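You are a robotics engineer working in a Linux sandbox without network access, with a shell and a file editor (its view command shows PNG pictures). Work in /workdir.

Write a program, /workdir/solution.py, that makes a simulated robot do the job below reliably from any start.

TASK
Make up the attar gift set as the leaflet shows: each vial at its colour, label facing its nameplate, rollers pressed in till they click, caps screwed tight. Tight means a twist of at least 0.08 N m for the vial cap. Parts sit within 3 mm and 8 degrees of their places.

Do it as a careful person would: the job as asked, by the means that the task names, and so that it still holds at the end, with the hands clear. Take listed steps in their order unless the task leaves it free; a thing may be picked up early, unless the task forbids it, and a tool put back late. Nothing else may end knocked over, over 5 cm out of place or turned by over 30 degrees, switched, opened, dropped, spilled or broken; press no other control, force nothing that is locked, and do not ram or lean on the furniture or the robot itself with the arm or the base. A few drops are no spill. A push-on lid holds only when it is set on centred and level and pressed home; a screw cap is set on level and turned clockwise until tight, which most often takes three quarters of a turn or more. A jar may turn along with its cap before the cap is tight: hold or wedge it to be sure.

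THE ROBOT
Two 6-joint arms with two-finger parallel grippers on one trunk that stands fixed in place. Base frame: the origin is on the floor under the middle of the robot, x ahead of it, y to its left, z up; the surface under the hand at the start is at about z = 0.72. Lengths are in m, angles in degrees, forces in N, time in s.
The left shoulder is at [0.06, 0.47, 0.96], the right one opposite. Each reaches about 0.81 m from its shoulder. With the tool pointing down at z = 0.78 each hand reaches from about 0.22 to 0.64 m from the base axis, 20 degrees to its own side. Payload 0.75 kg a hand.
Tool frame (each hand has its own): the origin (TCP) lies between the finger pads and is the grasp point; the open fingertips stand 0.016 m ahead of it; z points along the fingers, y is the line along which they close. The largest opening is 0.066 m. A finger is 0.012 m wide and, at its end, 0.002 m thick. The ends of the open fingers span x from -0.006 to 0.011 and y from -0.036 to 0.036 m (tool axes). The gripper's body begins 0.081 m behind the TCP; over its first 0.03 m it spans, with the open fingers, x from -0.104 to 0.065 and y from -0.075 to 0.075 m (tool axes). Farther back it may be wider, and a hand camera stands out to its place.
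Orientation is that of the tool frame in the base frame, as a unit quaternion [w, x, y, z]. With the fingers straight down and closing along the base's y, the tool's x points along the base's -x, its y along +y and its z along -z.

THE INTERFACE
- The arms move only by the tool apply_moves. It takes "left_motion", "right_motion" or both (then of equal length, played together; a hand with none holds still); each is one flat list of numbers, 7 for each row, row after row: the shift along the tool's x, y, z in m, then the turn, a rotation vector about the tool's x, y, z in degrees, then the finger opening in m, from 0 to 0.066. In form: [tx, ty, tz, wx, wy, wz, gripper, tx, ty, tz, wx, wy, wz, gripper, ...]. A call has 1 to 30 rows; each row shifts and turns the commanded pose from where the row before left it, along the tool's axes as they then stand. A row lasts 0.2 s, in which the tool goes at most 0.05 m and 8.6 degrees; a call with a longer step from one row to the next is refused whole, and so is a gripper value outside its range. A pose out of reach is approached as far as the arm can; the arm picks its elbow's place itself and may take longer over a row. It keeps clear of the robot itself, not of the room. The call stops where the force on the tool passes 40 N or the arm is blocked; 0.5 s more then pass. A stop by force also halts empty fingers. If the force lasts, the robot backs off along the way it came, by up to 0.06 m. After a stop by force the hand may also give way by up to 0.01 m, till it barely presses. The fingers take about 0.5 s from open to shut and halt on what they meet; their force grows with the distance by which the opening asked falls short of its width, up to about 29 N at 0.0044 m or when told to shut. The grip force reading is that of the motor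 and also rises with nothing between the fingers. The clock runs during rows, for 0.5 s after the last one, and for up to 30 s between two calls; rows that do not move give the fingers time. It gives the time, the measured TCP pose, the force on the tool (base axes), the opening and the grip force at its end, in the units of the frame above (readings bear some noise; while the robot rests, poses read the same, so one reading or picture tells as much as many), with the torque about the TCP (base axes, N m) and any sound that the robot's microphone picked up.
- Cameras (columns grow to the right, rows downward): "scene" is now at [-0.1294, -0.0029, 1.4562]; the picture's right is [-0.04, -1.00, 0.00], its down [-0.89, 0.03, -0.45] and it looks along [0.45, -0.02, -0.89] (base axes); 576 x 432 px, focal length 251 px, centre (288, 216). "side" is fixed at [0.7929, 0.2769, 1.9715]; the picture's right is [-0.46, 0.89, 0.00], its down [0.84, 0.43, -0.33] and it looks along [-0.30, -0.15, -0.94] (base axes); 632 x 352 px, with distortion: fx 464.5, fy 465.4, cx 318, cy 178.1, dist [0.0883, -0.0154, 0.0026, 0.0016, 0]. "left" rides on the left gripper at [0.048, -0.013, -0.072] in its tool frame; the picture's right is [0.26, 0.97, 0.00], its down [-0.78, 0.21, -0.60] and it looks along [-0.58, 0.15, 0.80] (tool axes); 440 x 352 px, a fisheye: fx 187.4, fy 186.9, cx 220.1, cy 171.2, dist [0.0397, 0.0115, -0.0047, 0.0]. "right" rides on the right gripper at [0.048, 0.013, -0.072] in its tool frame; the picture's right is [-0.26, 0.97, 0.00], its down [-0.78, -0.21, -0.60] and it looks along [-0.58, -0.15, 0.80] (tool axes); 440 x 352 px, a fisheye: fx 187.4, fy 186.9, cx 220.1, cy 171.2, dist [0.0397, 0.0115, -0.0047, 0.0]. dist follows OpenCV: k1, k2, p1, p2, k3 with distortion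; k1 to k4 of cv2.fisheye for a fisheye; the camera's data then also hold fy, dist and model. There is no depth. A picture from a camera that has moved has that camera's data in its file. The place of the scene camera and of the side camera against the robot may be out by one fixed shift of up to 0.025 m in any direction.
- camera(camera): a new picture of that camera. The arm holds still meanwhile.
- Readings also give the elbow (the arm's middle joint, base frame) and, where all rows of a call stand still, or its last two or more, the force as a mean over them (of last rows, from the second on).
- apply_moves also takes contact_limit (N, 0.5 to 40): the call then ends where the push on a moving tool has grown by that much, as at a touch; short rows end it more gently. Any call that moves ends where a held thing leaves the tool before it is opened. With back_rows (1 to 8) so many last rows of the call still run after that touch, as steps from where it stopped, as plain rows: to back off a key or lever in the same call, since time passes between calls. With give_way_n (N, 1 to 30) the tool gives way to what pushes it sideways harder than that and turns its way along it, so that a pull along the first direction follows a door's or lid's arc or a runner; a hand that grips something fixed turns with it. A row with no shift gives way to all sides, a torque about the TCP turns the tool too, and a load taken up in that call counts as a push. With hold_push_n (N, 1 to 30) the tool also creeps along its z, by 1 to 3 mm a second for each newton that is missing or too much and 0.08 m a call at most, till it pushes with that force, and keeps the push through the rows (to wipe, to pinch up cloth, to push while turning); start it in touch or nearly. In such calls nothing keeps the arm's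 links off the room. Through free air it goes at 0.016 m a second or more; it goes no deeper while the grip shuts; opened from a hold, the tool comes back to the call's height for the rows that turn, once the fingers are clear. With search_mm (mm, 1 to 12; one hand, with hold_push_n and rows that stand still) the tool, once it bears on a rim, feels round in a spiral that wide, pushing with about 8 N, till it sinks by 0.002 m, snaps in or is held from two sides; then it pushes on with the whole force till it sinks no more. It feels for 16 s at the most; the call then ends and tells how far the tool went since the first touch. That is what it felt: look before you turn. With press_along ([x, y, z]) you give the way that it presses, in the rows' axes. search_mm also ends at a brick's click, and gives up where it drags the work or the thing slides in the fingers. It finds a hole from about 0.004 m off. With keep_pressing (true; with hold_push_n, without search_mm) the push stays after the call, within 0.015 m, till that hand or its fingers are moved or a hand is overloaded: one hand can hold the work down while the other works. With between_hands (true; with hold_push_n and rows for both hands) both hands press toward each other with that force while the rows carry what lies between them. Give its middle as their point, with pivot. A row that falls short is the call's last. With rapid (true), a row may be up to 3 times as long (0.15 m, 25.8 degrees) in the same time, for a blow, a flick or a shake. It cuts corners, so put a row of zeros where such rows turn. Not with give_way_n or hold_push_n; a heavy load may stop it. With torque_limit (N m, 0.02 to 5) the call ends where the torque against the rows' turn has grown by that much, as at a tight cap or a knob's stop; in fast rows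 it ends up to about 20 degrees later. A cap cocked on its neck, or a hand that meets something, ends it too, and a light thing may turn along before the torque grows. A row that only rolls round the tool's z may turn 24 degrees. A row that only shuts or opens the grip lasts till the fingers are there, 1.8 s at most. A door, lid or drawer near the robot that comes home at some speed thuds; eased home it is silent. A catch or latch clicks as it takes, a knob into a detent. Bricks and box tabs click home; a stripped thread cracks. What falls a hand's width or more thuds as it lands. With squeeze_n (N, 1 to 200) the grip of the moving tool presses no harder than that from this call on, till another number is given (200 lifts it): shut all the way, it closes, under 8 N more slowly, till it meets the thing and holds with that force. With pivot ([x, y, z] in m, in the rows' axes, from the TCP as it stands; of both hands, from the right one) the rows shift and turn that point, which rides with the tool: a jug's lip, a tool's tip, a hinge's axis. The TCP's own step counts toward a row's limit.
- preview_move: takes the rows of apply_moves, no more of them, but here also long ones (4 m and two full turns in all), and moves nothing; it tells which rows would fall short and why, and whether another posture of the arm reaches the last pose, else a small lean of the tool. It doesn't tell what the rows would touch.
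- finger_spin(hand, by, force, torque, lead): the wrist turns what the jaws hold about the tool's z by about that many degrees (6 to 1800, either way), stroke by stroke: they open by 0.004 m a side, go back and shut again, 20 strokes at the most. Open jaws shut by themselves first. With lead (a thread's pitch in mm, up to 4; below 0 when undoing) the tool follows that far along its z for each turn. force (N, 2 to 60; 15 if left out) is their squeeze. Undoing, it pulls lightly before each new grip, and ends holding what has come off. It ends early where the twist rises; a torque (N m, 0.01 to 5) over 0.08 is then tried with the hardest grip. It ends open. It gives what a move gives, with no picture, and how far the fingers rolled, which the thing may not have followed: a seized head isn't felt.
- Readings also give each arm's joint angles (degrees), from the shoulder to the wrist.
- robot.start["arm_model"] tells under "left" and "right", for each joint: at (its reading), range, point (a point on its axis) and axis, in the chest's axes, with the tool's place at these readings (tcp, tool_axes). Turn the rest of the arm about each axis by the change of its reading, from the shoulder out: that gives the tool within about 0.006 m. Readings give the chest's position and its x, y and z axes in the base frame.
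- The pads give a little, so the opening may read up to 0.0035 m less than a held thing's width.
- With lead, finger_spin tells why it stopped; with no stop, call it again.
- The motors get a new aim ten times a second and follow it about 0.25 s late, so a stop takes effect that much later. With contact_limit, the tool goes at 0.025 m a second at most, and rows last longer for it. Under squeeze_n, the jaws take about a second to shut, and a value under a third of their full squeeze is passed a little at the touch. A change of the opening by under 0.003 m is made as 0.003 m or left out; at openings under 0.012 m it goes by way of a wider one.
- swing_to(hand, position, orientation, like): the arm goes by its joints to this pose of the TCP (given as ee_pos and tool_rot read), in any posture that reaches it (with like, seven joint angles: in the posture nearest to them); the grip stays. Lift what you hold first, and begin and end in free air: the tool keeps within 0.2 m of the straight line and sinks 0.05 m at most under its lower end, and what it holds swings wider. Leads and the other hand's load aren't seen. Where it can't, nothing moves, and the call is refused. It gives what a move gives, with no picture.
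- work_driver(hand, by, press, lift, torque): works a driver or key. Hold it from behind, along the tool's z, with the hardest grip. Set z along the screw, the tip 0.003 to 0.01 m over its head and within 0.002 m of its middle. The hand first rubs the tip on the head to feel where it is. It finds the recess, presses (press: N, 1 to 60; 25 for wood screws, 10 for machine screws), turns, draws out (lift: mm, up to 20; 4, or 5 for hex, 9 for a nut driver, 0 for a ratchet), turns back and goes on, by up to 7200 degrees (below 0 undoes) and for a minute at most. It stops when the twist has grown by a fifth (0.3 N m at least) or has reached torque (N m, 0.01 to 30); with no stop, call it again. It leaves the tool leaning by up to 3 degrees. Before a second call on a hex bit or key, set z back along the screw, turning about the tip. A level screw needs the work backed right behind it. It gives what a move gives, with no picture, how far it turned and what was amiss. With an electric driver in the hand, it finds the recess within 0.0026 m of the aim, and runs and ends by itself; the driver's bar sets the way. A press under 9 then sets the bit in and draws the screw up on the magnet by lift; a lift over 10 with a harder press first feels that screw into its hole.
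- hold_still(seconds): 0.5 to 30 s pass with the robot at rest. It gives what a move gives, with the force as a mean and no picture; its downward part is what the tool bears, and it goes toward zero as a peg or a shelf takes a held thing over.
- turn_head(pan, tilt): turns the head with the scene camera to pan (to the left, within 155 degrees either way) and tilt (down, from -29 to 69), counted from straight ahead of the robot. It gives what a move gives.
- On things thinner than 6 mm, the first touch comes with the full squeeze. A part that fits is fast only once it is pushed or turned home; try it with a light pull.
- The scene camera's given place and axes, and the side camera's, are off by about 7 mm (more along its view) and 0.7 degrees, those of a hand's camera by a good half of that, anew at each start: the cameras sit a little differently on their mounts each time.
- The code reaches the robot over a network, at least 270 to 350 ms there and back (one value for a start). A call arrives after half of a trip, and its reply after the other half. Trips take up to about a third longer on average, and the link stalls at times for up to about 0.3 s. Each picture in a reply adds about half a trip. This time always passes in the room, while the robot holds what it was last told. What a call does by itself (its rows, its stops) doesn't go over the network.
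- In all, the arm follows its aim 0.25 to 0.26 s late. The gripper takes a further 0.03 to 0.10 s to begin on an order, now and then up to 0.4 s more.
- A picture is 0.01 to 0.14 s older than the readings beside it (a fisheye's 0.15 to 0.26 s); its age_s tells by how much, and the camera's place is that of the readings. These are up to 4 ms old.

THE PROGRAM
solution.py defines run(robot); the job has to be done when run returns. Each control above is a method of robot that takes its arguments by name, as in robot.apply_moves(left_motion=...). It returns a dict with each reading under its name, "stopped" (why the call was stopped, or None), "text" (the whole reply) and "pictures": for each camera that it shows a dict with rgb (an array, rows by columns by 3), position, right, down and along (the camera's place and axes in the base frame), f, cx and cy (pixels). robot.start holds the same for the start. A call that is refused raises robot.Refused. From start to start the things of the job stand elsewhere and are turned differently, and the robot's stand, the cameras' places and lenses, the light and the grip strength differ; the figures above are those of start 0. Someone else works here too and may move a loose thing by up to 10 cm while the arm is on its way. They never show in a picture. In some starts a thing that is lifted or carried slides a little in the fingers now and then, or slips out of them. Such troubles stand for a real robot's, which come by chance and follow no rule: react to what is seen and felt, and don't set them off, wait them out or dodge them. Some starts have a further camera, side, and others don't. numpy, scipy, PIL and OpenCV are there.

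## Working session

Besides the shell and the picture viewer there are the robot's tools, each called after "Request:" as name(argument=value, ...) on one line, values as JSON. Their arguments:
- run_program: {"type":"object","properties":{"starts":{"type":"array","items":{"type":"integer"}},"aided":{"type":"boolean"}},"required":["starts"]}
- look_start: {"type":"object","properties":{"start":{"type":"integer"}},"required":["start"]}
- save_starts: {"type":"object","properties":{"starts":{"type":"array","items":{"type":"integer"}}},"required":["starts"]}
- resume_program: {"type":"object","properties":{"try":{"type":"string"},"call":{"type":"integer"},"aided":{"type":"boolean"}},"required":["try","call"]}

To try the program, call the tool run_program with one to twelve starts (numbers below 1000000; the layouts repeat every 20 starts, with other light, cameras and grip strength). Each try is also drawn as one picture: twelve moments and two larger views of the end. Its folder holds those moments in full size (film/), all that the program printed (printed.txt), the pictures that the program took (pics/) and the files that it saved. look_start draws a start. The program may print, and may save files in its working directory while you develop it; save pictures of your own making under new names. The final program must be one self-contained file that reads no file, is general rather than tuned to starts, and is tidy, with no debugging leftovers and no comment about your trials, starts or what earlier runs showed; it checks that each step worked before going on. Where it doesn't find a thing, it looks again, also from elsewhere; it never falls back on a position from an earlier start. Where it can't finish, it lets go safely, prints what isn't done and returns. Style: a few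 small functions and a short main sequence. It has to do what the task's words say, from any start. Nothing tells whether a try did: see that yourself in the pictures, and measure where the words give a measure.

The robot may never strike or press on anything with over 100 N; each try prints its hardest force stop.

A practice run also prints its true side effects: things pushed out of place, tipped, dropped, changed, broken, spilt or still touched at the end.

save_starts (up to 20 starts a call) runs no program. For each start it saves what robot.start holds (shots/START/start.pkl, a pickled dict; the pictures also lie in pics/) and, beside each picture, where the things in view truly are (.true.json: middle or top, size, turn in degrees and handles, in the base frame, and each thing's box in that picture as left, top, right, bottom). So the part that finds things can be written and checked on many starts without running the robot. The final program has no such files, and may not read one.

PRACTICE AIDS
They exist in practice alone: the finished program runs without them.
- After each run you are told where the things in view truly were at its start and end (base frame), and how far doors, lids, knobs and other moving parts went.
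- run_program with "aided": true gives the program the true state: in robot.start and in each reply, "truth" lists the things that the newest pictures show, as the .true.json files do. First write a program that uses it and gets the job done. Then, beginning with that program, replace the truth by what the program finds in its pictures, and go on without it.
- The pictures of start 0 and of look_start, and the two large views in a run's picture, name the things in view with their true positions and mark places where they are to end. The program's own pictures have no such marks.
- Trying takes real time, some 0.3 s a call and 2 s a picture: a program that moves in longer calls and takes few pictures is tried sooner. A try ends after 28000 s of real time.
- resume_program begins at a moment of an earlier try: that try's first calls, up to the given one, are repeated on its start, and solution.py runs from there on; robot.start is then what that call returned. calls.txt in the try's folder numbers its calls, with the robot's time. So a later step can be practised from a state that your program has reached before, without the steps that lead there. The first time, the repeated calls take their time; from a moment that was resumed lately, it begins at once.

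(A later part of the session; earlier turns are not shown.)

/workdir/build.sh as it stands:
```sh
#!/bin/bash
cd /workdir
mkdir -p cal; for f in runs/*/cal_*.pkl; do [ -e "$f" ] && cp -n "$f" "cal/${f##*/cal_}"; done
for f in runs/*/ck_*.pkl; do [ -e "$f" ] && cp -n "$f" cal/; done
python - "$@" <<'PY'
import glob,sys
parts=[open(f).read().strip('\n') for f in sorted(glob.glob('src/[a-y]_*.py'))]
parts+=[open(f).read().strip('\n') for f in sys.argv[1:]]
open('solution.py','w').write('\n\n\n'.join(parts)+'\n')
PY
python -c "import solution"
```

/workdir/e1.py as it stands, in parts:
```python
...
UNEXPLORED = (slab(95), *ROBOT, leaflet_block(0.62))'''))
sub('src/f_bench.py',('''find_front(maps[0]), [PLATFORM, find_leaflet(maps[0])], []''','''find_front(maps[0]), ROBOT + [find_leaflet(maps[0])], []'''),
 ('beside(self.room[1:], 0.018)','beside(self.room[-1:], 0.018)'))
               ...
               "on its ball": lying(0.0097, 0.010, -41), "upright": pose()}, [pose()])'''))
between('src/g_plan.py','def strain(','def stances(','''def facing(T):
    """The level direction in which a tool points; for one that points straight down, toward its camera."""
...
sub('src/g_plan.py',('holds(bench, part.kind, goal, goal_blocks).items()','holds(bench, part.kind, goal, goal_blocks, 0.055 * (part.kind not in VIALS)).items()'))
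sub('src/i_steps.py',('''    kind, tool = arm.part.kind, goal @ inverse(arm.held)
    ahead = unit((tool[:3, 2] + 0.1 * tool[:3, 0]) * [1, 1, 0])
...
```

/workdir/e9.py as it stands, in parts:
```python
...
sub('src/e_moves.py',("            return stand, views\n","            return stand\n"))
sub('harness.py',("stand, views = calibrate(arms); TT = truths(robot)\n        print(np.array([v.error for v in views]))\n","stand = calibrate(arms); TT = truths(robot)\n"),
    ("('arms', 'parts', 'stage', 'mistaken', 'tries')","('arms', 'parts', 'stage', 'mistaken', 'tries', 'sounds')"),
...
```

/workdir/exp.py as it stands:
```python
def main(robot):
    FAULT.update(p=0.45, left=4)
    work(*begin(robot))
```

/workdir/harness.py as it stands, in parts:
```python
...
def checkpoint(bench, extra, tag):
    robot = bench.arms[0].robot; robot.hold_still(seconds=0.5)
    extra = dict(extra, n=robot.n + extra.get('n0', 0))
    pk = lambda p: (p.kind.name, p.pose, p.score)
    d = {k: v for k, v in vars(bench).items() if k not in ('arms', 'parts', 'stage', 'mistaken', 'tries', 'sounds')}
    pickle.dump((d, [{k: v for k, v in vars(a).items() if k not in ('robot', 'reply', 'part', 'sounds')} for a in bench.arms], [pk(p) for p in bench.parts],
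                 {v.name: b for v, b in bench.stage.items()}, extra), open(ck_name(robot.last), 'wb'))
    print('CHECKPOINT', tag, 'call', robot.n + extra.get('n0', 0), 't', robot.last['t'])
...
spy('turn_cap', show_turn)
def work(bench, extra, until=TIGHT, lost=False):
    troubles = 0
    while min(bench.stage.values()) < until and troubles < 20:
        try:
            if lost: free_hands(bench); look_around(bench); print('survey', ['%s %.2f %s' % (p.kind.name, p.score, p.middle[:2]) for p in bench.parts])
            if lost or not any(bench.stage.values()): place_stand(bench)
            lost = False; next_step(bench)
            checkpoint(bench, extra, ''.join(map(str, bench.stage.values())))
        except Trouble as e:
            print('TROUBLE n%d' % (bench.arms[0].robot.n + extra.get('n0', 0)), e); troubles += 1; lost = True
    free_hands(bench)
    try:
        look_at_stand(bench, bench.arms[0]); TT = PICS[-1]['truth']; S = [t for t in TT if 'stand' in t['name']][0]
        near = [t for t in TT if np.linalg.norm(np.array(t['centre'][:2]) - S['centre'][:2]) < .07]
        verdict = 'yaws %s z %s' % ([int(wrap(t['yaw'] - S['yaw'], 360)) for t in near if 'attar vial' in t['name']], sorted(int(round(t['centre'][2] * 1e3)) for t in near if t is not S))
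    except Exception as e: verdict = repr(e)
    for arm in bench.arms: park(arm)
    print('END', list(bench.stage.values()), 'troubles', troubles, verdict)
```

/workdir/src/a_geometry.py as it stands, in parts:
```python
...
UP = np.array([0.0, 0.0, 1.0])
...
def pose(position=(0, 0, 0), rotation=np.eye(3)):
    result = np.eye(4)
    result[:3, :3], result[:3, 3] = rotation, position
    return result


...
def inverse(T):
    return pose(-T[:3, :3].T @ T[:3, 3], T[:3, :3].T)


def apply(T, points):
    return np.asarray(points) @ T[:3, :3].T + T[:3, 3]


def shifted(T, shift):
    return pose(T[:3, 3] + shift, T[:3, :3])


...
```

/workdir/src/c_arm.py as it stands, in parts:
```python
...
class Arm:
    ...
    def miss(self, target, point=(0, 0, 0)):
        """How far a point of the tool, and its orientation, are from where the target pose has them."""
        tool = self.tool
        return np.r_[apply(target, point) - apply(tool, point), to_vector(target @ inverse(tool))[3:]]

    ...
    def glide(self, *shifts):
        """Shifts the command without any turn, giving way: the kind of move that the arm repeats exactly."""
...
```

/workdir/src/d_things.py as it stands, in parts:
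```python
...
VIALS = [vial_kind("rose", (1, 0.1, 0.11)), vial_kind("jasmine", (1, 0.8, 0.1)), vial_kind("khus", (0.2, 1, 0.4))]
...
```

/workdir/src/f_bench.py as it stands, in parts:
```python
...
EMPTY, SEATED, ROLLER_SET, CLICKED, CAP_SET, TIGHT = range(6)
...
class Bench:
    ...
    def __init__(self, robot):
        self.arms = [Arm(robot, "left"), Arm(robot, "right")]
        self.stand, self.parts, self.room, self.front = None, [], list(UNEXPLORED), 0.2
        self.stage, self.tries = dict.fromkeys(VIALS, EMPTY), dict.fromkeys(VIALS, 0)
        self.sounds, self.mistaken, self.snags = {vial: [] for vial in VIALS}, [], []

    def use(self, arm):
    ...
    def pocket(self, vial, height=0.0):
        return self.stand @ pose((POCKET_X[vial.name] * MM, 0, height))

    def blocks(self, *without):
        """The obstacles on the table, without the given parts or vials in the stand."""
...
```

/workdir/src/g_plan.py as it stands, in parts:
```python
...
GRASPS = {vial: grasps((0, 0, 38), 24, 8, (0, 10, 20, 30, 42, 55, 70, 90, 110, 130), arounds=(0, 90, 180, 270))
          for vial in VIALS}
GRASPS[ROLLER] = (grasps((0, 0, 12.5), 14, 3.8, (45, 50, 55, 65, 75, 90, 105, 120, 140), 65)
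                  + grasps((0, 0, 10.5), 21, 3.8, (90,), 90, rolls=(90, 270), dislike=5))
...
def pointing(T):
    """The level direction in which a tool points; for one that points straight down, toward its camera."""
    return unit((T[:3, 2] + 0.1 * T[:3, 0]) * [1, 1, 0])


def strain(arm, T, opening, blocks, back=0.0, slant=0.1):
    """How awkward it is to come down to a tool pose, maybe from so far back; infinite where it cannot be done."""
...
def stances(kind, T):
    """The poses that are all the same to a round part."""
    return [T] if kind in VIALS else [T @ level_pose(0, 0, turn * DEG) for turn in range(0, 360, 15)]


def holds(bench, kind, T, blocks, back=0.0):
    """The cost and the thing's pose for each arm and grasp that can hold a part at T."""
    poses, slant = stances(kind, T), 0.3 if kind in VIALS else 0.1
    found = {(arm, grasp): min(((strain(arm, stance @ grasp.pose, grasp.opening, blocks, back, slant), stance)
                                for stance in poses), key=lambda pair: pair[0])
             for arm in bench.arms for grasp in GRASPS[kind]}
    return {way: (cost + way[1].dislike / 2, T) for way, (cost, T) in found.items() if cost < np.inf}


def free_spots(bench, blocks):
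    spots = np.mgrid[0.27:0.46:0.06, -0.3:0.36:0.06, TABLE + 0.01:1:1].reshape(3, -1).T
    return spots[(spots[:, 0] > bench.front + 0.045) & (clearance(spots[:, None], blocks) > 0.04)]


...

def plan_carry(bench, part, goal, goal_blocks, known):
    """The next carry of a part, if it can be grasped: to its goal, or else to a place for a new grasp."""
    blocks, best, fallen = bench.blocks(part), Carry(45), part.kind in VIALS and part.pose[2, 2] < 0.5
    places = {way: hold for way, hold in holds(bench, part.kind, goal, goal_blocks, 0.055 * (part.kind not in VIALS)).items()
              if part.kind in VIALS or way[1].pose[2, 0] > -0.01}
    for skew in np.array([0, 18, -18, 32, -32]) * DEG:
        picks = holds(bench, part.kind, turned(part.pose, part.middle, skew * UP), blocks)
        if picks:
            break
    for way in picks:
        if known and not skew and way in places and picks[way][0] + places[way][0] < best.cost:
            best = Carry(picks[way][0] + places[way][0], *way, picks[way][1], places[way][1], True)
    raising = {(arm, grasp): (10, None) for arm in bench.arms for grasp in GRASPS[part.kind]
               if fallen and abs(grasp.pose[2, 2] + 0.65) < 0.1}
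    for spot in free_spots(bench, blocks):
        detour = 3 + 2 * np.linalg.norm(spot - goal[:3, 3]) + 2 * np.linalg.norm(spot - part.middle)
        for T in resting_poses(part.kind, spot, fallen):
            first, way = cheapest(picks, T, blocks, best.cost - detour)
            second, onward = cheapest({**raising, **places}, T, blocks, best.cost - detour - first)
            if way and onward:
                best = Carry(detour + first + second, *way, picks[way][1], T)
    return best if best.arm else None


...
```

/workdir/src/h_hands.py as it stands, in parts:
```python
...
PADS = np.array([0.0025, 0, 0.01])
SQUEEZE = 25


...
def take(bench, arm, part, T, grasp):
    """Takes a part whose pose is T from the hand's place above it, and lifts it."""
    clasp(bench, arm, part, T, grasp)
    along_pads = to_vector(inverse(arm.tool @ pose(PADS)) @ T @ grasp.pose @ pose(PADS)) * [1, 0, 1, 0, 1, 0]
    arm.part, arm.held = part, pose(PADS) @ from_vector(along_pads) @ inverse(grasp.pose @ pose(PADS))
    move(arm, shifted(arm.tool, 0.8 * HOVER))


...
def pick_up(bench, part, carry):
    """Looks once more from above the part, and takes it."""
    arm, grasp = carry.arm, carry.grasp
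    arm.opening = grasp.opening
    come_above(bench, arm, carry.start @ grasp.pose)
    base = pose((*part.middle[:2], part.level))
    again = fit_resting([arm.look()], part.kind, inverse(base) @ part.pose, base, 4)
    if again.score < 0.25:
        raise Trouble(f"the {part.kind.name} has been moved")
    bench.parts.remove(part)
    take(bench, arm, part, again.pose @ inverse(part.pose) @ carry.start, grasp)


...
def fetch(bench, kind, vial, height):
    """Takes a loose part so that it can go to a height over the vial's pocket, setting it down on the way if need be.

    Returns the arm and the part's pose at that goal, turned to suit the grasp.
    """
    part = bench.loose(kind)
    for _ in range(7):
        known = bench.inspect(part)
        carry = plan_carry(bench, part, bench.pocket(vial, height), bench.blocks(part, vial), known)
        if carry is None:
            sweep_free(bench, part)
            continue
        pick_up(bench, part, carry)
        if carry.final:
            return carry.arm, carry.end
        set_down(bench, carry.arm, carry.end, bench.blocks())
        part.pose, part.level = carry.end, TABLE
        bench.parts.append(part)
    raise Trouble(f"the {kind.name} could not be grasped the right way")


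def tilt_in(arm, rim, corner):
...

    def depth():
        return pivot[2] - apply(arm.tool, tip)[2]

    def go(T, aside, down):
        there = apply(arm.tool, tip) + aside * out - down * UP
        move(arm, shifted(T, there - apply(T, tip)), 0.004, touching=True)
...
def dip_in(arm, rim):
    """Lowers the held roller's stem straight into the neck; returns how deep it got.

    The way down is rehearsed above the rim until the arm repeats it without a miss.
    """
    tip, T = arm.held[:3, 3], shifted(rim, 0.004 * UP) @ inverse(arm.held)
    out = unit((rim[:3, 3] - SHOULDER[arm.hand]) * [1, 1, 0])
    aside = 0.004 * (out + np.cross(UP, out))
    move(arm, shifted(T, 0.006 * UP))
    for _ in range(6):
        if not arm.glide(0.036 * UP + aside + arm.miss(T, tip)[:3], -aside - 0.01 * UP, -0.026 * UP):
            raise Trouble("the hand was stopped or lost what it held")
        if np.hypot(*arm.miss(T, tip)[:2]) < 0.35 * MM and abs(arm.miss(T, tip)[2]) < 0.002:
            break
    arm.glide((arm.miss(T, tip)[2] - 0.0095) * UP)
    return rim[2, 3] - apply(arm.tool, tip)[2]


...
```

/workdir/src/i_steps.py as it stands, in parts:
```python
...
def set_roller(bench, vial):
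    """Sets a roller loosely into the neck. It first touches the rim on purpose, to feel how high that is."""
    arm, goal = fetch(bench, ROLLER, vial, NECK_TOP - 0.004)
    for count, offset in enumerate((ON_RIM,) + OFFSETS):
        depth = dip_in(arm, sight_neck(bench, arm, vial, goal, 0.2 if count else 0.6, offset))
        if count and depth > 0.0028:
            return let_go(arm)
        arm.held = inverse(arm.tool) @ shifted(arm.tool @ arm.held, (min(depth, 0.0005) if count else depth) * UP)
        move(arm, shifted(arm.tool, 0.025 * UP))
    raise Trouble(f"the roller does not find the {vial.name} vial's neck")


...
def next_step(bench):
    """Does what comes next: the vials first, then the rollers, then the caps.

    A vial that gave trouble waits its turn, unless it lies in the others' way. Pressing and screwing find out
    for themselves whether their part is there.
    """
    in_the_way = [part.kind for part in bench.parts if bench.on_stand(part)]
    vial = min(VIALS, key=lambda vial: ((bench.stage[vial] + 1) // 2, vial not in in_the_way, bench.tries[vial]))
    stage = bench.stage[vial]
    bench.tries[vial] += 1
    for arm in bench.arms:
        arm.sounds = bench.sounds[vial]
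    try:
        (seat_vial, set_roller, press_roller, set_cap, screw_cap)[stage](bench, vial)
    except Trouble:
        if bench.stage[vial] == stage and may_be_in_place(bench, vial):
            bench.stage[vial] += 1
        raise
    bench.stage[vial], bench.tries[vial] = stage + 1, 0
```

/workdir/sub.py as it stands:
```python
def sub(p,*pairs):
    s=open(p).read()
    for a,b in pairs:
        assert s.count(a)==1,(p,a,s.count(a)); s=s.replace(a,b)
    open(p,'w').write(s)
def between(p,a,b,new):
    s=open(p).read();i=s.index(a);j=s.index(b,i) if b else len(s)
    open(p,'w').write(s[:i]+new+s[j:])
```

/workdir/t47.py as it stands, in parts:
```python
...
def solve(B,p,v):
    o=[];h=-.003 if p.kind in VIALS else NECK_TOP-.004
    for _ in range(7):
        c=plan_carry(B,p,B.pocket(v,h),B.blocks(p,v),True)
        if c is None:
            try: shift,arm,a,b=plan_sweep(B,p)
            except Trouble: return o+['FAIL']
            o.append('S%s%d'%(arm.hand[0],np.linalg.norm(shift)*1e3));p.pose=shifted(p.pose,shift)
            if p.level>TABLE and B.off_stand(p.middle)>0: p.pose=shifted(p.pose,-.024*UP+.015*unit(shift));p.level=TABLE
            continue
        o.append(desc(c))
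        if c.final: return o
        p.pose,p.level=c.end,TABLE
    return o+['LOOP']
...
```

```bash
cd /workdir && cat > e11.py <<'EOF'
from sub import *
sub('src/g_plan.py',("(45, 50, 55, 65, 75, 90, 105, 120, 140), 65)","(50, 55, 65, 75, 90, 105, 120, 140), 65)"))
between('src/g_plan.py','def holds(bench','def free_spots','''def holds(bench, kind, T, blocks, back=0.0, shunned=()):
    """The cost and the thing's pose for each arm and grasp that can hold a part at T; some directions may be shunned."""
    def cost(arm, grasp, stance):
        tool = stance @ grasp.pose
        return (strain(arm, tool, grasp.opening, blocks, back, 0.3 if kind in VIALS else 0.1) + grasp.dislike / 2
                + sum(20 * max(pointing(tool) @ direction - 0.75, 0) for direction in shunned))

    poses = stances(kind, T)
    found = {(arm, grasp): min(((cost(arm, grasp, stance), stance) for stance in poses), key=lambda pair: pair[0])
             for arm in bench.arms for grasp in GRASPS[kind]}
    return {way: hold for way, hold in found.items() if hold[0] < np.inf}


''')
sub('src/g_plan.py',('def plan_carry(bench, part, goal, goal_blocks, known):','def plan_carry(bench, part, vial, goal, known):'),
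('''    places = {way: hold for way, hold in holds(bench, part.kind, goal, goal_blocks, 0.055 * (part.kind not in VIALS)).items()
              if part.kind in VIALS or way[1].pose[2, 0] > -0.01}
''','''    places = holds(bench, part.kind, goal, bench.blocks(part, vial), 0.055 * (part.kind not in VIALS), bench.approaches[vial])
    places = {way: hold for way, hold in places.items() if part.kind in VIALS or way[1].pose[2, 0] > -0.01}
'''))
sub('src/f_bench.py',("        self.sounds, self.mistaken, self.snags = {vial: [] for vial in VIALS}, [], []\n",
"        self.sounds, self.approaches = {vial: [] for vial in VIALS}, {vial: [] for vial in VIALS}\n        self.mistaken, self.snags = [], []\n"))
sub('src/h_hands.py',("plan_carry(bench, part, bench.pocket(vial, height), bench.blocks(part, vial), known)","plan_carry(bench, part, vial, bench.pocket(vial, height), known)"),
("        if carry.final:\n","        if carry.final:\n            bench.approaches[vial].append(pointing(carry.end @ carry.grasp.pose))\n"),
('''"""Looks once more from above the part, and takes it."""''','''"""Looks once more from above the part, and takes it. That slanted look is not trusted along the part's axis."""'''),
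('''    take(bench, arm, part, again.pose @ inverse(part.pose) @ carry.start, grasp)
''','''    lengthwise = pose((0, 0, (part.middle - again.middle) @ part.pose[:3, 2]))
    take(bench, arm, part, again.pose @ lengthwise @ inverse(part.pose) @ carry.start, grasp)
'''),
('''    arm.glide((arm.miss(T, tip)[2] - 0.0095) * UP)
    return rim[2, 3] - apply(arm.tool, tip)[2]
''','''    arm.glide((depth() - 0.0055) * UP)
    if 0.001 < depth() < INSIDE:
        arm.glide(-0.004 * UP)
    return depth()
'''),
('''    tip, T = arm.held[:3, 3], shifted(rim, 0.004 * UP) @ inverse(arm.held)
''','''    def depth():
        return rim[2, 3] - apply(arm.tool, tip)[2]

    tip, T = arm.held[:3, 3], shifted(rim, 0.004 * UP) @ inverse(arm.held)
'''),("SQUEEZE = 25\n","SQUEEZE, INSIDE = 25, 0.0028\n"))
sub('src/i_steps.py',("depth > 0.0028","depth > INSIDE"),
("    bench.stage[vial], bench.tries[vial] = stage + 1, 0\n","    bench.stage[vial], bench.tries[vial], bench.approaches[vial] = stage + 1, 0, []\n"))
sub('harness.py',("'mistaken', 'tries', 'sounds')","'mistaken', 'tries', 'sounds', 'approaches')"),("def work(bench, extra, until=TIGHT, lost=False):","def work(bench, extra, until=TIGHT, lost=False, most=20):"),("troubles < 20","troubles < most"))
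sub('t47.py',("plan_carry(B,p,B.pocket(v,h),B.blocks(p,v),True)","plan_carry(B,p,v,B.pocket(v,h),True)"))
EOF
python e11.py; echo 'def main(robot): work(*begin(robot), until=CLICKED, most=3)' > exp.py; ./build.sh harness.py faults.py exp.py; ls runs/040_start43/ck_* | wc -l
```

```text
7
```

Request:
resume_program(try="040_start43", call=449, aided=true)

```text
start 43: the program ran to its end; ended at 1363 s after 169 calls; force stops 0; side effects: none; picture: runs/041_start43/film.png
truly, at the start (base frame, m): attar gift stand middle [0.47, 0.029, 0.732], turned 16.0 degrees; rose attar vial middle [0.435, -0.089, 0.75], turned -83.0 degrees; jasmine attar vial middle [0.495, -0.102, 0.75], turned 66.0 degrees; khus attar vial middle [0.416, -0.166, 0.75], turned -28.0 degrees; roller plug middle [0.455, 0.365, 0.727], turned -12.0 degrees; vial cap middle [0.326, 0.075, 0.731], turned -139.0 degrees; roller plug middle [0.467, 0.265, 0.727], turned 133.0 degrees; vial cap middle [0.4, 0.196, 0.731], turned 109.0 degrees; roller plug middle [0.348, 0.274, 0.727], turned 137.0 degrees; vial cap middle [0.327, 0.204, 0.731], turned 90.0 degrees
truly, at the end (base frame, m): attar gift stand middle [0.321, -0.059, 0.732], turned 92.0 degrees; rose attar vial middle [0.324, -0.115, 0.758], turned 92.0 degrees; jasmine attar vial middle [0.321, -0.059, 0.758], turned 92.0 degrees; khus attar vial middle [0.319, -0.003, 0.758], turned 92.0 degrees; roller plug middle [0.324, -0.115, 0.791], turned 97.0 degrees; vial cap middle [0.326, 0.075, 0.731], turned -139.0 degrees; roller plug middle [0.319, -0.003, 0.791], turned 20.0 degrees; vial cap middle [0.4, 0.196, 0.731], turned 109.0 degrees; roller plug middle [0.321, -0.059, 0.791], turned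 -101.0 degrees; vial cap middle [0.327, 0.204, 0.731], turned 90.0 degrees; new dial middle [0.49, -0.49, 0.727], turned -90.0 degrees; knurled dome nut middle [0.42, -0.74, 0.784], turned -90.0 degrees; minute hand middle [0.439, -0.74, 0.774], turned -90.0 degrees; hour hand middle [0.432, -0.74, 0.765], turned -90.0 degrees; knurled ring nut middle [0.42, -0.74, 0.757], turned -90.0 degrees; stained dial middle [0.42, -0.74, 0.757], turned -90.0 degrees
 0, 0] z [758, 758, 758, 791, 791, 791]
```

```bash
cd /workdir && ls && wc -l src/*.py && ls -d runs/* | tail -15 && cat rep.sh ctx.sh dbuild.sh build.sh
```

```text
ba.py
build.sh
cal
calls.py
cam.py
ctx.sh
dbuild.sh
dev.py
devarm.py
e1.py
e10.py
e11.py
e2.py
e3.py
e4.py
e5.py
e6.py
e7.py
e8.py
e9.py
err.py
exp.py
exp_drop.py
exp_full.py
exp_real.py
faults.py
fitstand.py
geo.py
harness.py
keep.py
kin.py
layouts.py
mont.py
os_.py
pics
rep.sh
runs
sheet.py
shots
show_truth.py
solution.py
src
src_016
src_022
src_033
src_035
src_039
start0
sub.py
sv.py
t1.py
t10.py
t11.py
t12.py
t13.py
t14.py
t15.py
t16.py
t17.py
t18.py
t19.py
t2.py
t20.py
t21.py
t22.py
t23.py
t24.py
t25.py
t26.py
t27.py
t28.py
t29.py
t3.py
t30.py
t31.py
t32.py
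t33.py
t34.py
t35.py
t36.py
t37.py
t38.py
t39.py
t4.py
t40.py
t41.py
t42.py
t43.py
t44.py
t45.py
t46.py
t47.py
t48.py
t49.py
t5.py
t50.py
t51.py
t52.py
t53.py
t54.py
t55.py
t56.py
t57.py
t58.py
t59.py
t6.py
t60.py
t61.py
t62.py
t63.py
t64.py
t65.py
t7.py
t8.py
t9.py
tags.py
v
  138 src/a_geometry.py
  182 src/b_camera.py
  178 src/c_arm.py
  103 src/d_stand.py
  129 src/d_things.py
  155 src/e_moves.py
  272 src/f_bench.py
  214 src/g_plan.py
  188 src/h_hands.py
  274 src/i_steps.py
   36 src/z_main.py
 1869 total
runs/039_start25
runs/039_start28
runs/039_start30
runs/039_start32
runs/040_start40
runs/040_start41
runs/040_start42
runs/040_start43
runs/040_start44
runs/040_start45
runs/040_start46
runs/040_start47
runs/040_start48
runs/040_start49
runs/041_start43
#!/bin/bash
for d in /workdir/runs/$1_start*; do echo "== $(basename $d) $(grep -a "^END" $d/out.txt | cut -c1-130) | $(grep -a 'tilt_in\|dip_in\|slip_over' $d/out.txt | awk '{printf "%s%s ", substr($2,1,3), ($3=="OK"?"+":$3=="TOUCH"?".":"-")}')| turns $(grep -a 'turned n' $d/out.txt | awk '{printf "%s ", $3}')"; grep -a "TROUBLE\|Error\|SWEEP\|INJECT" $d/out.txt | cut -c1-150; done
#!/bin/bash
# ctx.sh run pattern before after
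grep -a -v "torque grew\|fit fit_stand" /workdir/runs/$1/out.txt | grep -a -m1 -B${3:-6} -A${4:-0} "$2" | sed 's/  */ /g' | cut -c1-175
#!/bin/bash
cd /workdir; ./build.sh src/z_main.py keep.py harness.py faults.py exp_real.py "$@"
#!/bin/bash
cd /workdir
mkdir -p cal; for f in runs/*/cal_*.pkl; do [ -e "$f" ] && cp -n "$f" "cal/${f##*/cal_}"; done
for f in runs/*/ck_*.pkl; do [ -e "$f" ] && cp -n "$f" cal/; done
python - "$@" <<'PY'
import glob,sys
parts=[open(f).read().strip('\n') for f in sorted(glob.glob('src/[a-y]_*.py'))]
parts+=[open(f).read().strip('\n') for f in sys.argv[1:]]
open('solution.py','w').write('\n\n\n'.join(parts)+'\n')
PY
python -c "import solution"
```

```bash
cd /workdir && cat src/a_geometry.py src/b_camera.py src/c_arm.py
```

```text
"""Makes up the attar gift set: vials into the stand, rollers into the vials, caps screwed on."""
import copy
import itertools
from dataclasses import dataclass, replace

import cv2
import numpy as np
from scipy.optimize import least_squares
from scipy.spatial.transform import Rotation
from scipy.stats import theilslopes

# ---------------------------------------------------------------- geometry and kinematics
MM, DEG = 0.001, np.pi / 180
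UP = np.array([0.0, 0.0, 1.0])
TABLE = 0.72
SHOULDER = {"left": np.array([0.06, 0.47, 0.96]), "right": np.array([0.06, -0.47, 0.96])}
UPPER_ARM, ARM_BEND, FOREARM, HAND = np.hypot(0.3, 0.06), np.arctan2(0.06, 0.3), 0.3, 0.1997
JOINT_MIN = np.array([-120, -95, 30, -165, 13, -169]) * DEG
JOINT_MAX = np.array([120, 65, 170, 165, 120, 169]) * DEG


def rot_y(a):
    return np.array([[np.cos(a), 0, np.sin(a)], [0, 1, 0], [-np.sin(a), 0, np.cos(a)]])


def rot_z(a):
    return np.array([[np.cos(a), -np.sin(a), 0], [np.sin(a), np.cos(a), 0], [0, 0, 1]])


def pose(position=(0, 0, 0), rotation=np.eye(3)):
    result = np.eye(4)
    result[:3, :3], result[:3, 3] = rotation, position
    return result


def level_pose(x, y, yaw, z=0.0):
    return pose((x, y, z), rot_z(yaw))


def inverse(T):
    return pose(-T[:3, :3].T @ T[:3, 3], T[:3, :3].T)


def apply(T, points):
    return np.asarray(points) @ T[:3, :3].T + T[:3, 3]


def shifted(T, shift):
    return pose(T[:3, 3] + shift, T[:3, :3])


def from_vector(v):
    """Pose from a shift and a rotation vector."""
    return pose(v[:3], cv2.Rodrigues(np.array(v[3:6], float))[0])


def turned(T, pivot, turn):
    """A pose turned about a point by a rotation vector."""
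    return from_vector(np.r_[pivot, turn]) @ pose(-pivot) @ T


def to_vector(T):
    return np.r_[T[:3, 3], Rotation.from_matrix(T[:3, :3]).as_rotvec()]


def unit(v):
    return v / np.maximum(np.linalg.norm(v, axis=-1, keepdims=True), 1e-12)


def wrap(angle, period=2 * np.pi):
    return (angle + period / 2) % period - period / 2


def heading(v):
    return np.arctan2(v[1], v[0])


def leaning(position, azimuth, lean, camera_above=False):
    """Tool pose that points down, leaning toward an azimuth, with the fingers closing level."""
    return pose(position, rot_z(azimuth) @ rot_y(np.pi - lean) @ rot_z(np.pi * camera_above))


def chain(hand, q):
    """The elbow, the wrist, the joint axes and the tool pose at joint angles q."""
    turret = rot_z(q[0])
    elbow = SHOULDER[hand] + UPPER_ARM * (turret @ rot_y(q[1] + ARM_BEND))[:, 2]
    forearm = turret @ rot_y(q[1] + q[2]) @ rot_z(q[3])
    wrist = elbow + FOREARM * forearm[:, 2]
    tool = forearm @ rot_y(q[4]) @ rot_z(q[5])
    axes = np.array([UP, turret[:, 1], turret[:, 1], forearm[:, 2], forearm[:, 1], tool[:, 2]])
    return elbow, wrist, axes, pose(wrist + HAND * tool[:, 2], tool)


def forward(hand, q):
    return chain(hand, q)[3]


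def jacobian(hand, q):
    elbow, wrist, axes, tool = chain(hand, q)
    origins = np.array([SHOULDER[hand], SHOULDER[hand], elbow, wrist, wrist, wrist])
    return np.hstack([np.cross(axes, tool[:3, 3] - origins), axes]).T


def solve_joints(hand, T):
    """Joint angles for a tool pose, or None where it is out of reach."""
    wrist = T[:3, 3] - HAND * T[:3, 2] - SHOULDER[hand]
    cosine = (wrist @ wrist - UPPER_ARM ** 2 - FOREARM ** 2) / (2 * UPPER_ARM * FOREARM)
    if abs(cosine) > 1:
        return None
    bend = np.arccos(cosine)
    lift = (np.arctan2(np.hypot(wrist[0], wrist[1]), wrist[2])
            - np.arctan2(FOREARM * np.sin(bend), UPPER_ARM + FOREARM * cosine))
    W = (rot_z(heading(wrist)) @ rot_y(lift + bend)).T @ T[:3, :3]
    return np.array([heading(wrist), lift - ARM_BEND, bend + ARM_BEND, np.arctan2(W[1, 2], W[0, 2]),
                     np.arccos(np.clip(W[2, 2], -1, 1)), np.arctan2(W[2, 1], -W[2, 0])])


def reachable(hand, T, slack=0.0):
    """Joint angles for a pose that lies well within the joints' ranges, or None."""
    q = solve_joints(hand, T)
    return q if q is not None and (q > JOINT_MIN - slack).all() and (q < JOINT_MAX + slack).all() else None


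def read_pose(reply, hand):
    rotation = Rotation.from_quat(np.roll(reply[hand + "_tool_rot"], -1))
    return pose(reply[hand + "_ee_pos"], rotation.as_matrix())


def read_joints(reply, hand):
    """The joint readings, with their rounding made up from the finer reading of the tool's pose."""
    q = np.delete(reply[hand + "_joint angles"], 2) * DEG
    if hand == "left":
        q *= [-1, 1, 1, -1, 1, -1]
    read, model = read_pose(reply, hand), forward(hand, q)
    gap = np.r_[read[:3, 3] - model[:3, 3], to_vector(read @ inverse(model))[3:]]
    J, noise = jacobian(hand, q), np.diag(np.repeat([0.1 * MM, 0.1 * DEG], 3) ** 2)
    return q + J.T @ np.linalg.solve(J @ J.T + noise / (0.035 * DEG) ** 2, gap)


# ---------------------------------------------------------------- pictures and outline fitting
class Picture:
    """A hand camera's picture in linear light, scaled so that the table top reads (1, 1, 1)."""

    def __init__(self, shot, camera_pose):
        self.pose = camera_pose
        self.focal = np.array([shot["f"], shot["fy"]])
        self.centre = np.array([shot["cx"], shot["cy"]])
        self.lens = np.r_[shot["dist"][::-1], 1.0]
        light = (shot["rgb"].astype(np.float32) / 255) ** 2.2
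        grid = np.mgrid[0.26:0.6:0.008, -0.36:0.44:0.008, TABLE:TABLE + 1:2].reshape(3, -1).T
        seen = self.sample(light, grid)
        seen = seen[(seen.min(1) > 0.06) & (seen.min(1) > 0.4 * seen.max(1))]
        self.light = light / (np.median(seen, 0) if len(seen) > 30 else np.float32(0.45))
        smooth = cv2.GaussianBlur(self.light, (0, 0), 1)
        black = (smooth.max(2) < 0.3) & (smooth.max(2) < 1.7 * smooth.min(2) + 0.012)
        _, label, stats, _ = cv2.connectedComponentsWithStats(black.astype(np.uint8))
        robot = (stats[:, cv2.CC_STAT_AREA] > 2000)[label] & black
        self.free = 1 - cv2.dilate(robot.astype(np.uint8), np.ones((5, 5))).astype(np.float32)

    @property
    def eye(self):
        return self.pose[:3, 3]

    def pixels(self, points):
        local = apply(inverse(self.pose), points)
        radius = np.maximum(np.hypot(local[..., 0], local[..., 1]), 1e-9)
        angle = np.arctan2(radius, local[..., 2])
        scale = angle * np.polyval(self.lens, np.minimum(angle, 1.5) ** 2) / radius
        return local[..., :2] * scale[..., None] * self.focal + self.centre

    def rays(self, pixels):
        flat = (np.asarray(pixels, float) - self.centre) / self.focal
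        angle = bent = np.maximum(np.linalg.norm(flat, axis=-1, keepdims=True), 1e-9)
        for _ in range(6):
            angle = bent / np.polyval(self.lens, angle ** 2)
        return np.concatenate([flat * np.sin(angle) / bent, np.cos(angle)], -1) @ self.pose[:3, :3].T

    def on_level(self, pixels, height):
        rays = self.rays(pixels)
        return self.eye + rays * ((height - self.eye[2]) / np.minimum(rays[..., 2:], -1e-3))

    def sample(self, image, points):
        return lookup(image, self.pixels(points))

    def without(self, bodies):
        """The picture with some convex bodies marked as being in the way."""
        masked = copy.copy(self)
        masked.free = self.free.copy()
        for corners in bodies:
            cv2.fillConvexPoly(masked.free, cv2.convexHull(self.pixels(corners).round().astype(np.int32)), 0)
        return masked


def lookup(image, pixels, how=cv2.INTER_LINEAR):
    """Values of an image at any array of pixel positions; zero outside it."""
    flat = pixels.reshape(-1, 2).astype(np.float32)
    padded = np.pad(flat, ((0, -len(flat) % 512 + 512), (0, 0))).reshape(-1, 512, 2)
    values = cv2.remap(image, padded, None, how).reshape((-1,) + image.shape[2:])
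    return values[:len(flat)].reshape(pixels.shape[:-1] + image.shape[2:])


def box(x, y, z):
    """Corners of a box whose ranges are given in mm."""
    return np.array([[a, b, c] for a in x for b in y for c in z]) * MM


def lattice(x, y, z, spacing):
    """Points that fill a box whose ranges are given in mm."""
    spans = [np.linspace(a, b, int(np.ceil(abs(b - a) / spacing)) + 1) for a, b in (x, y, z)]
    return np.stack(np.meshgrid(*spans), -1).reshape(-1, 3) * MM


def lathe(*rings):
    """Points on circles about z, each given as (radius, z) in mm."""
    a = np.linspace(0, 2 * np.pi, 36, endpoint=False)
    return np.vstack([np.c_[r * np.cos(a), r * np.sin(a), np.full(36, z)] for r, z in rings]) * MM


def silhouette(corners, eye):
    """Those corners of a convex body that make its outline from the eye, clockwise as seen."""
    along = unit(corners.mean(0) - eye)
    right = unit(np.cross(along, np.eye(3)[np.argmin(abs(along))]))
    rays = corners - eye
    flat = np.c_[rays @ right, rays @ np.cross(along, right)] / np.maximum(rays @ along, 1e-3)[:, None]
    return corners[cv2.convexHull((flat * 1000).astype(np.float32), returnPoints=False)[:, 0]]


def covered(points, corners, eye, margin=0.0):
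    """Which points lie within a convex body's outline, widened by an angle."""
    ring = silhouette(corners, eye) - eye
    inward = unit(np.cross(ring, np.roll(ring, -1, 0)))
    return (unit(points - eye) @ inward.T).min(-1) > -margin


def outline(corners, eye, spacing=0.011):
    """Points and directions along a convex body's outline, about two pixels apart."""
    ring = silhouette(corners, eye)
    step = np.roll(ring, -1, 0) - ring
    length = np.linalg.norm(unit(ring + step - eye) - unit(ring - eye), axis=1)
    ends = np.cumsum(length)
    at = np.linspace(0, ends[-1], max(int(ends[-1] / spacing), 8), endpoint=False) + 0.1 * spacing
    side = np.minimum(np.searchsorted(ends, at), len(ring) - 1)
    share = 1 - (ends[side] - at) / np.maximum(length[side], 1e-9)
    return ring[side] + share[:, None] * step[side], unit(step[side])


def model_edges(pieces, eye, blockers=()):
    """Visible outline points of a model: (corners, colour step going out, solid) for each piece."""
    rows = []
    for corners, step, solid in pieces:
        points, along = outline(corners, eye)
        keep = np.ones(len(points), bool)
        for other in [p[0] for p in pieces if solid and p[2] and p[0] is not corners] + list(blockers):
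            keep &= ~covered(points, other, eye, 0.004)
        rows.append(np.c_[points, along, np.tile(step, (len(points), 1))][keep])
    return np.split(np.vstack(rows), 3, axis=1)


def find_edges(picture, at, tangent, step, reach):
    """For each pixel of an outline: the nearest fitting edge, its normal, whether found, whether in view."""
    normal = np.c_[tangent[:, 1], -tangent[:, 0]]
    offsets = np.arange(-reach - 1, reach + 1.01, 0.25)
    line = at[:, None] + offsets[:, None] * normal[:, None]
    profile = sum(lookup(picture.light, line + k * tangent[:, None], cv2.INTER_CUBIC) for k in (-1, 0, 1)) / 3
    change, offsets = profile[:, 6:] - profile[:, :-6], offsets[3:-3]
    signed = (change * unit(step)[:, None]).sum(2)
    slope = np.where(step.any(1)[:, None], signed, np.linalg.norm(change, axis=2))
    contrast = slope / (profile[:, 3:-3].mean(2) + 0.15)
    free = lookup(picture.free, line)[:, 3:-3] > 0.99
    best = np.argmax(np.minimum(contrast, 0.5 + 0.3 * contrast) * free * np.exp(-0.5 * (offsets / reach) ** 2), 1)
    row = np.arange(len(at))
    for _ in range(4):
        best = np.clip(best, 1, len(offsets) - 2)
        best = best + np.argmax([slope[row, best + k] for k in (-1, 0, 1)], 0) - 1
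    best = np.clip(best, 1, len(offsets) - 2)
    before, peak, after = (slope[row, best + k] for k in (-1, 0, 1))
    offset = offsets[best] + 0.125 * (before - after) / np.minimum(before - 2 * peak + after, -1e-9)
    in_view = free[:, len(offsets) // 2]
    found = in_view & free[row, best] & (peak >= np.maximum(before, after)) & (contrast[row, best] > 0.07)
    return at + offset[:, None] * normal, normal, found, in_view


@dataclass
class Fit:
    pose: np.ndarray
    score: float
    count: int
    information: np.ndarray


def fit_outline(pictures, pieces, start, sigma, reaches=(6, 4, 3, 2, 2), blockers=()):
    """Moves a model until its outline lies on the pictures' edges.

    sigma is how far the start may be off, in mm and degrees along the model's axes.
    Of several pictures, each may slide by a pixel or two.
    """
    slide = [1.5 if len(pictures) > 1 else 0.001] * (2 * len(pictures))
    prior = np.diag(1 / np.r_[np.array(sigma) * np.repeat([MM, DEG], 3), slide] ** 2)
    T, slides = start, np.zeros((len(pictures), 2))
    for reach in reaches:
        slopes, misses, visible = [], [], 0
        for k, picture in enumerate(pictures):
            local = inverse(T)
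            points, along, step = model_edges(pieces, apply(local, picture.eye), [apply(local, b) for b in blockers])
            moved = [picture.pixels(apply(T @ from_vector(v), points)) + slides[k] for v in np.eye(7, 6) * 1e-5]
            tangent = unit(picture.pixels(apply(T, points + 1e-4 * along)) + slides[k] - moved[6])
            edge, normal, found, in_view = find_edges(picture, moved[6], tangent, step, reach)
            gaps = np.array([((edge - m) * normal).sum(1)[found] for m in moved]).T
            slopes.append(np.c_[(gaps[:, 6:] - gaps[:, :6]) / 1e-5, np.kron(np.eye(len(pictures))[k], normal[found])])
            misses.append(gaps[:, 6])
            visible += in_view.sum()
        slopes, misses, change = np.vstack(slopes), np.concatenate(misses), np.zeros(len(prior))
        drift = np.r_[to_vector(inverse(start) @ T), slides.ravel()]
        for scale in reach * np.array([1, 0.5, 0.3, 0.2, 0.2]):
            weight = 1 / (1 + ((misses - slopes @ change) / scale) ** 2) / (0.3 * reach) ** 2
            information = slopes.T @ (weight[:, None] * slopes)
            change = np.linalg.solve(information + prior, slopes.T @ (weight * misses) - prior @ drift)
        T, slides, misses = T @ from_vector(change), slides + change[6:].reshape(-1, 2), misses - slopes @ change
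    count = int((abs(misses) < 0.7).sum())
    return Fit(T, count / max(visible, 1), count, information[:6, :6])
# ---------------------------------------------------------------- one arm
STICTION = np.array([0.15, 0.85, 0.3, 0.15, 0.2, 0.15]) * DEG
TRUST, WIDENING = np.array([0.6, 0.9, 0.6, 0.5, 0.4, 0.5]), np.array([0.2, 0.35, 0.3, 0.1, 0.1, 0.1])
LEAST_TURN = np.array([0.04, 0.08, 0.1, 0.08, 0.06, 0.2]) * DEG
STIFFNESS = np.array([70, 260, 225, 30, 90, 10])
OPEN = 0.066
STRIDE = 0.004


class Trouble(Exception):
    """A step did not work."""


class Arm:
    """An arm with soft, sticking joints whose readings are off by constant angles."""

    def __init__(self, robot, hand):
        self.robot, self.hand, self.reply = robot, hand, robot.start
        self.offset, self.mount, self.mount_error = np.zeros(6), None, np.zeros(6)
        self.command, self.sag, self.stiction = self.readings, np.zeros(6), STICTION.copy()
        self.opening, self.sounds = OPEN, []
        self.part, self.held = None, None

    @property
    def readings(self):
        return read_joints(self.reply, self.hand)

    @property
    def joints(self):
        return self.readings + self.offset

    @property
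    def tool(self):
        return forward(self.hand, self.joints)

    @property
    def gap(self):
        return self.reply[self.hand + "_opening"]

    @property
    def load(self):
        """How hard something pushes the tool up, the joints' friction included."""
        return self.reply[self.hand + "_contact_force"][2]

    def look(self):
        shot = self.robot.camera(camera=self.hand)["pictures"][self.hand]
        if self.mount is None:
            axes = Rotation.from_matrix(np.column_stack([shot["right"], shot["down"], shot["along"]]))
            self.mount = inverse(forward(self.hand, self.readings)) @ pose(shot["position"], axes.as_matrix())
        return Picture(shot, self.tool @ self.mount @ from_vector(self.mount_error))

    def rows(self, start, end, stride):
        count = 1
        while True:
            poses = [forward(self.hand, q) for q in np.linspace(start, end, count + 1)]
            steps = np.array([to_vector(inverse(a) @ b) for a, b in zip(poses, poses[1:])])
            size = max(np.linalg.norm(steps[:, :3], axis=1).max() / stride,
                       np.linalg.norm(steps[:, 3:], axis=1).max() / (8 * DEG), abs(end - start).max() / count / 0.2)
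            if size <= 1:
                return [[*step[:3], *(step[3:] / DEG), self.opening] for step in steps]
            count = int(np.ceil(count * size))

    def send(self, rows, **options):
        for first in range(0, len(rows), 30):
            motion = [float(value) for row in rows[first:first + 30] for value in row]
            self.reply = self.robot.apply_moves(**{self.hand + "_motion": motion}, **options)
            self.sounds += self.reply["text"].split("heard:")[1:]
            if self.reply["stopped"] or "out of reach" in self.reply["text"]:
                self.command = self.readings + (0 if self.reply["stopped"] else self.sag)
                return False
        return True

    def play(self, commands, stride=0.035, **options):
        """Plays joint commands as rows."""
        commands = [self.command] + list(commands)
        self.command = commands[-1]
        return self.send([row for a, b in zip(commands, commands[1:]) for row in self.rows(a, b, stride)], **options)

    def follow(self, path, stride=0.035, touching=False):
        """Leads the true joints along a path, with each command ahead by the joint's sag and stiction."""
        start = last = self.joints
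        commands, way = [], np.zeros(6)
        for q in path:
            before, way = way, np.sign(q - last) * (abs(q - last) > 0.5 * LEAST_TURN)
            lead = self.sag + way * self.stiction - self.offset
            if (way != before)[1:3].any() and abs(q - last).max() > 1.5 * DEG:
                commands.append(last + lead)
            commands.append(q + lead)
            last = q
        done = self.play(commands, stride)
        if done and not touching:
            self.learn(way, self.joints - start)
        return done

    def learn(self, way, moved):
        """Updates each joint's sag and stiction from how far it trails its command."""
        trail = self.command - self.readings - self.sag
        surplus = trail - np.where(way != 0, way * self.stiction, np.clip(trail, -self.stiction, self.stiction))
        surplus = np.clip(surplus, -1.5 * DEG, 1.5 * DEG)
        if abs(moved).max() > 5 * DEG:
            self.sag += 0.8 * surplus
            return
        stuck = (way != 0) & (abs(moved) < 0.06 * DEG)
        surplus = (surplus + stuck * way * 0.1 * self.stiction) * TRUST
        self.sag += surplus * (1 - WIDENING)
        self.stiction = np.clip(self.stiction + way * surplus * WIDENING, 0.7 * STICTION, 1.5 * STICTION)

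    def line(self, target, stride=0.012, touching=False):
        """Moves the tool straight to a pose."""
        start = self.tool
        shift, turn = target[:3, 3] - start[:3, 3], to_vector(inverse(start) @ target) * [0, 0, 0, 1, 1, 1]
        count = int(max(np.linalg.norm(shift) / 0.02, np.linalg.norm(turn) / (6 * DEG))) + 1
        path = [self.solve(shifted(start @ from_vector(turn * k / count), shift * k / count))
                for k in range(1, count + 1)]
        return self.follow(path, stride, touching)

    def solve(self, target):
        q = reachable(self.hand, target, 5 * DEG)
        if q is None:
            raise Trouble("a pose is out of reach")
        return q

    def miss(self, target, point=(0, 0, 0)):
        """How far a point of the tool, and its orientation, are from where the target pose has them."""
        tool = self.tool
        return np.r_[apply(target, point) - apply(tool, point), to_vector(target @ inverse(tool))[3:]]

    def blocked(self, target):
        return self.load > 13 and self.miss(target)[2] < 0

    def settle(self, target, point=(0, 0, 0), level=0.6 * MM, height=1.2 * MM, angle=1 * DEG, tries=12):
        """Nudges the joints until a point of the tool is in place; the wrist stands in for stuck joints."""
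        weight = 1 / np.array([level, level, height, angle, angle, angle])
        for _ in range(tries):
            miss = self.miss(target, point) * weight
            if max(np.hypot(*miss[:2]), abs(miss[2]), np.linalg.norm(miss[3:])) < 1:
                return True
            J = jacobian(self.hand, self.joints)
            J[:3] += np.cross(J[3:].T, self.tool[:3, :3] @ point).T
            J, best = J * weight[:, None], (np.inf, None)
            for free in itertools.product((0, 1), repeat=6):
                step = np.linalg.lstsq(J * free, miss, rcond=None)[0]
                cost = np.sum((J @ step - miss) ** 2) + np.dot([0.15, 0.5, 0.6, 0.1, 0.1, 0.05], free)
                if any(free) and cost < best[0] and (abs(step) >= LEAST_TURN * free).all():
                    best = cost, step
            if best[1] is None or self.blocked(target) or not self.follow([self.joints + best[1]]):
                break
        return False

    def glide(self, *shifts):
        """Shifts the command without any turn, giving way: the kind of move that the arm repeats exactly."""
        start, rows = forward(self.hand, self.command), []
        gain = jacobian(self.hand, self.joints)[:3] @ np.linalg.inv(jacobian(self.hand, self.command))[:, :3]
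        shifts = np.linalg.solve(gain, np.transpose(shifts)).T
        for shift in shifts:
            count = int(np.linalg.norm(shift) / STRIDE) + 1
            rows += [[*(shift @ start[:3, :3] / count), 0, 0, 0, self.opening]] * count
        self.command = solve_joints(self.hand, shifted(start, shifts.sum(0)))
        return self.send(rows, give_way_n=30)

    def push(self, force):
        """Adds a downward force by leading each joint as far as its share of the load deflects it."""
        lead = jacobian(self.hand, self.joints)[2] * -force / STIFFNESS
        return self.play([self.command + lead] * 2, 0.005)

    def relax(self):
        self.play([self.readings + self.sag])

    def twist(self, angle, torque):
        """Rolls the tool slowly, until the twist against it has grown to the torque; returns how far it got."""
        start = self.readings[5]
        self.command = self.command + [0, 0, 0, 0, 0, angle]
        self.send([[0, 0, 0, 0, 0, angle / DEG / 30, self.opening]] * 30, torque_limit=torque)
        return self.readings[5] - start

    def grip(self, opening, squeeze=200):
        self.opening = opening
        self.send([[0] * 6 + [opening]], squeeze_n=squeeze)
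```

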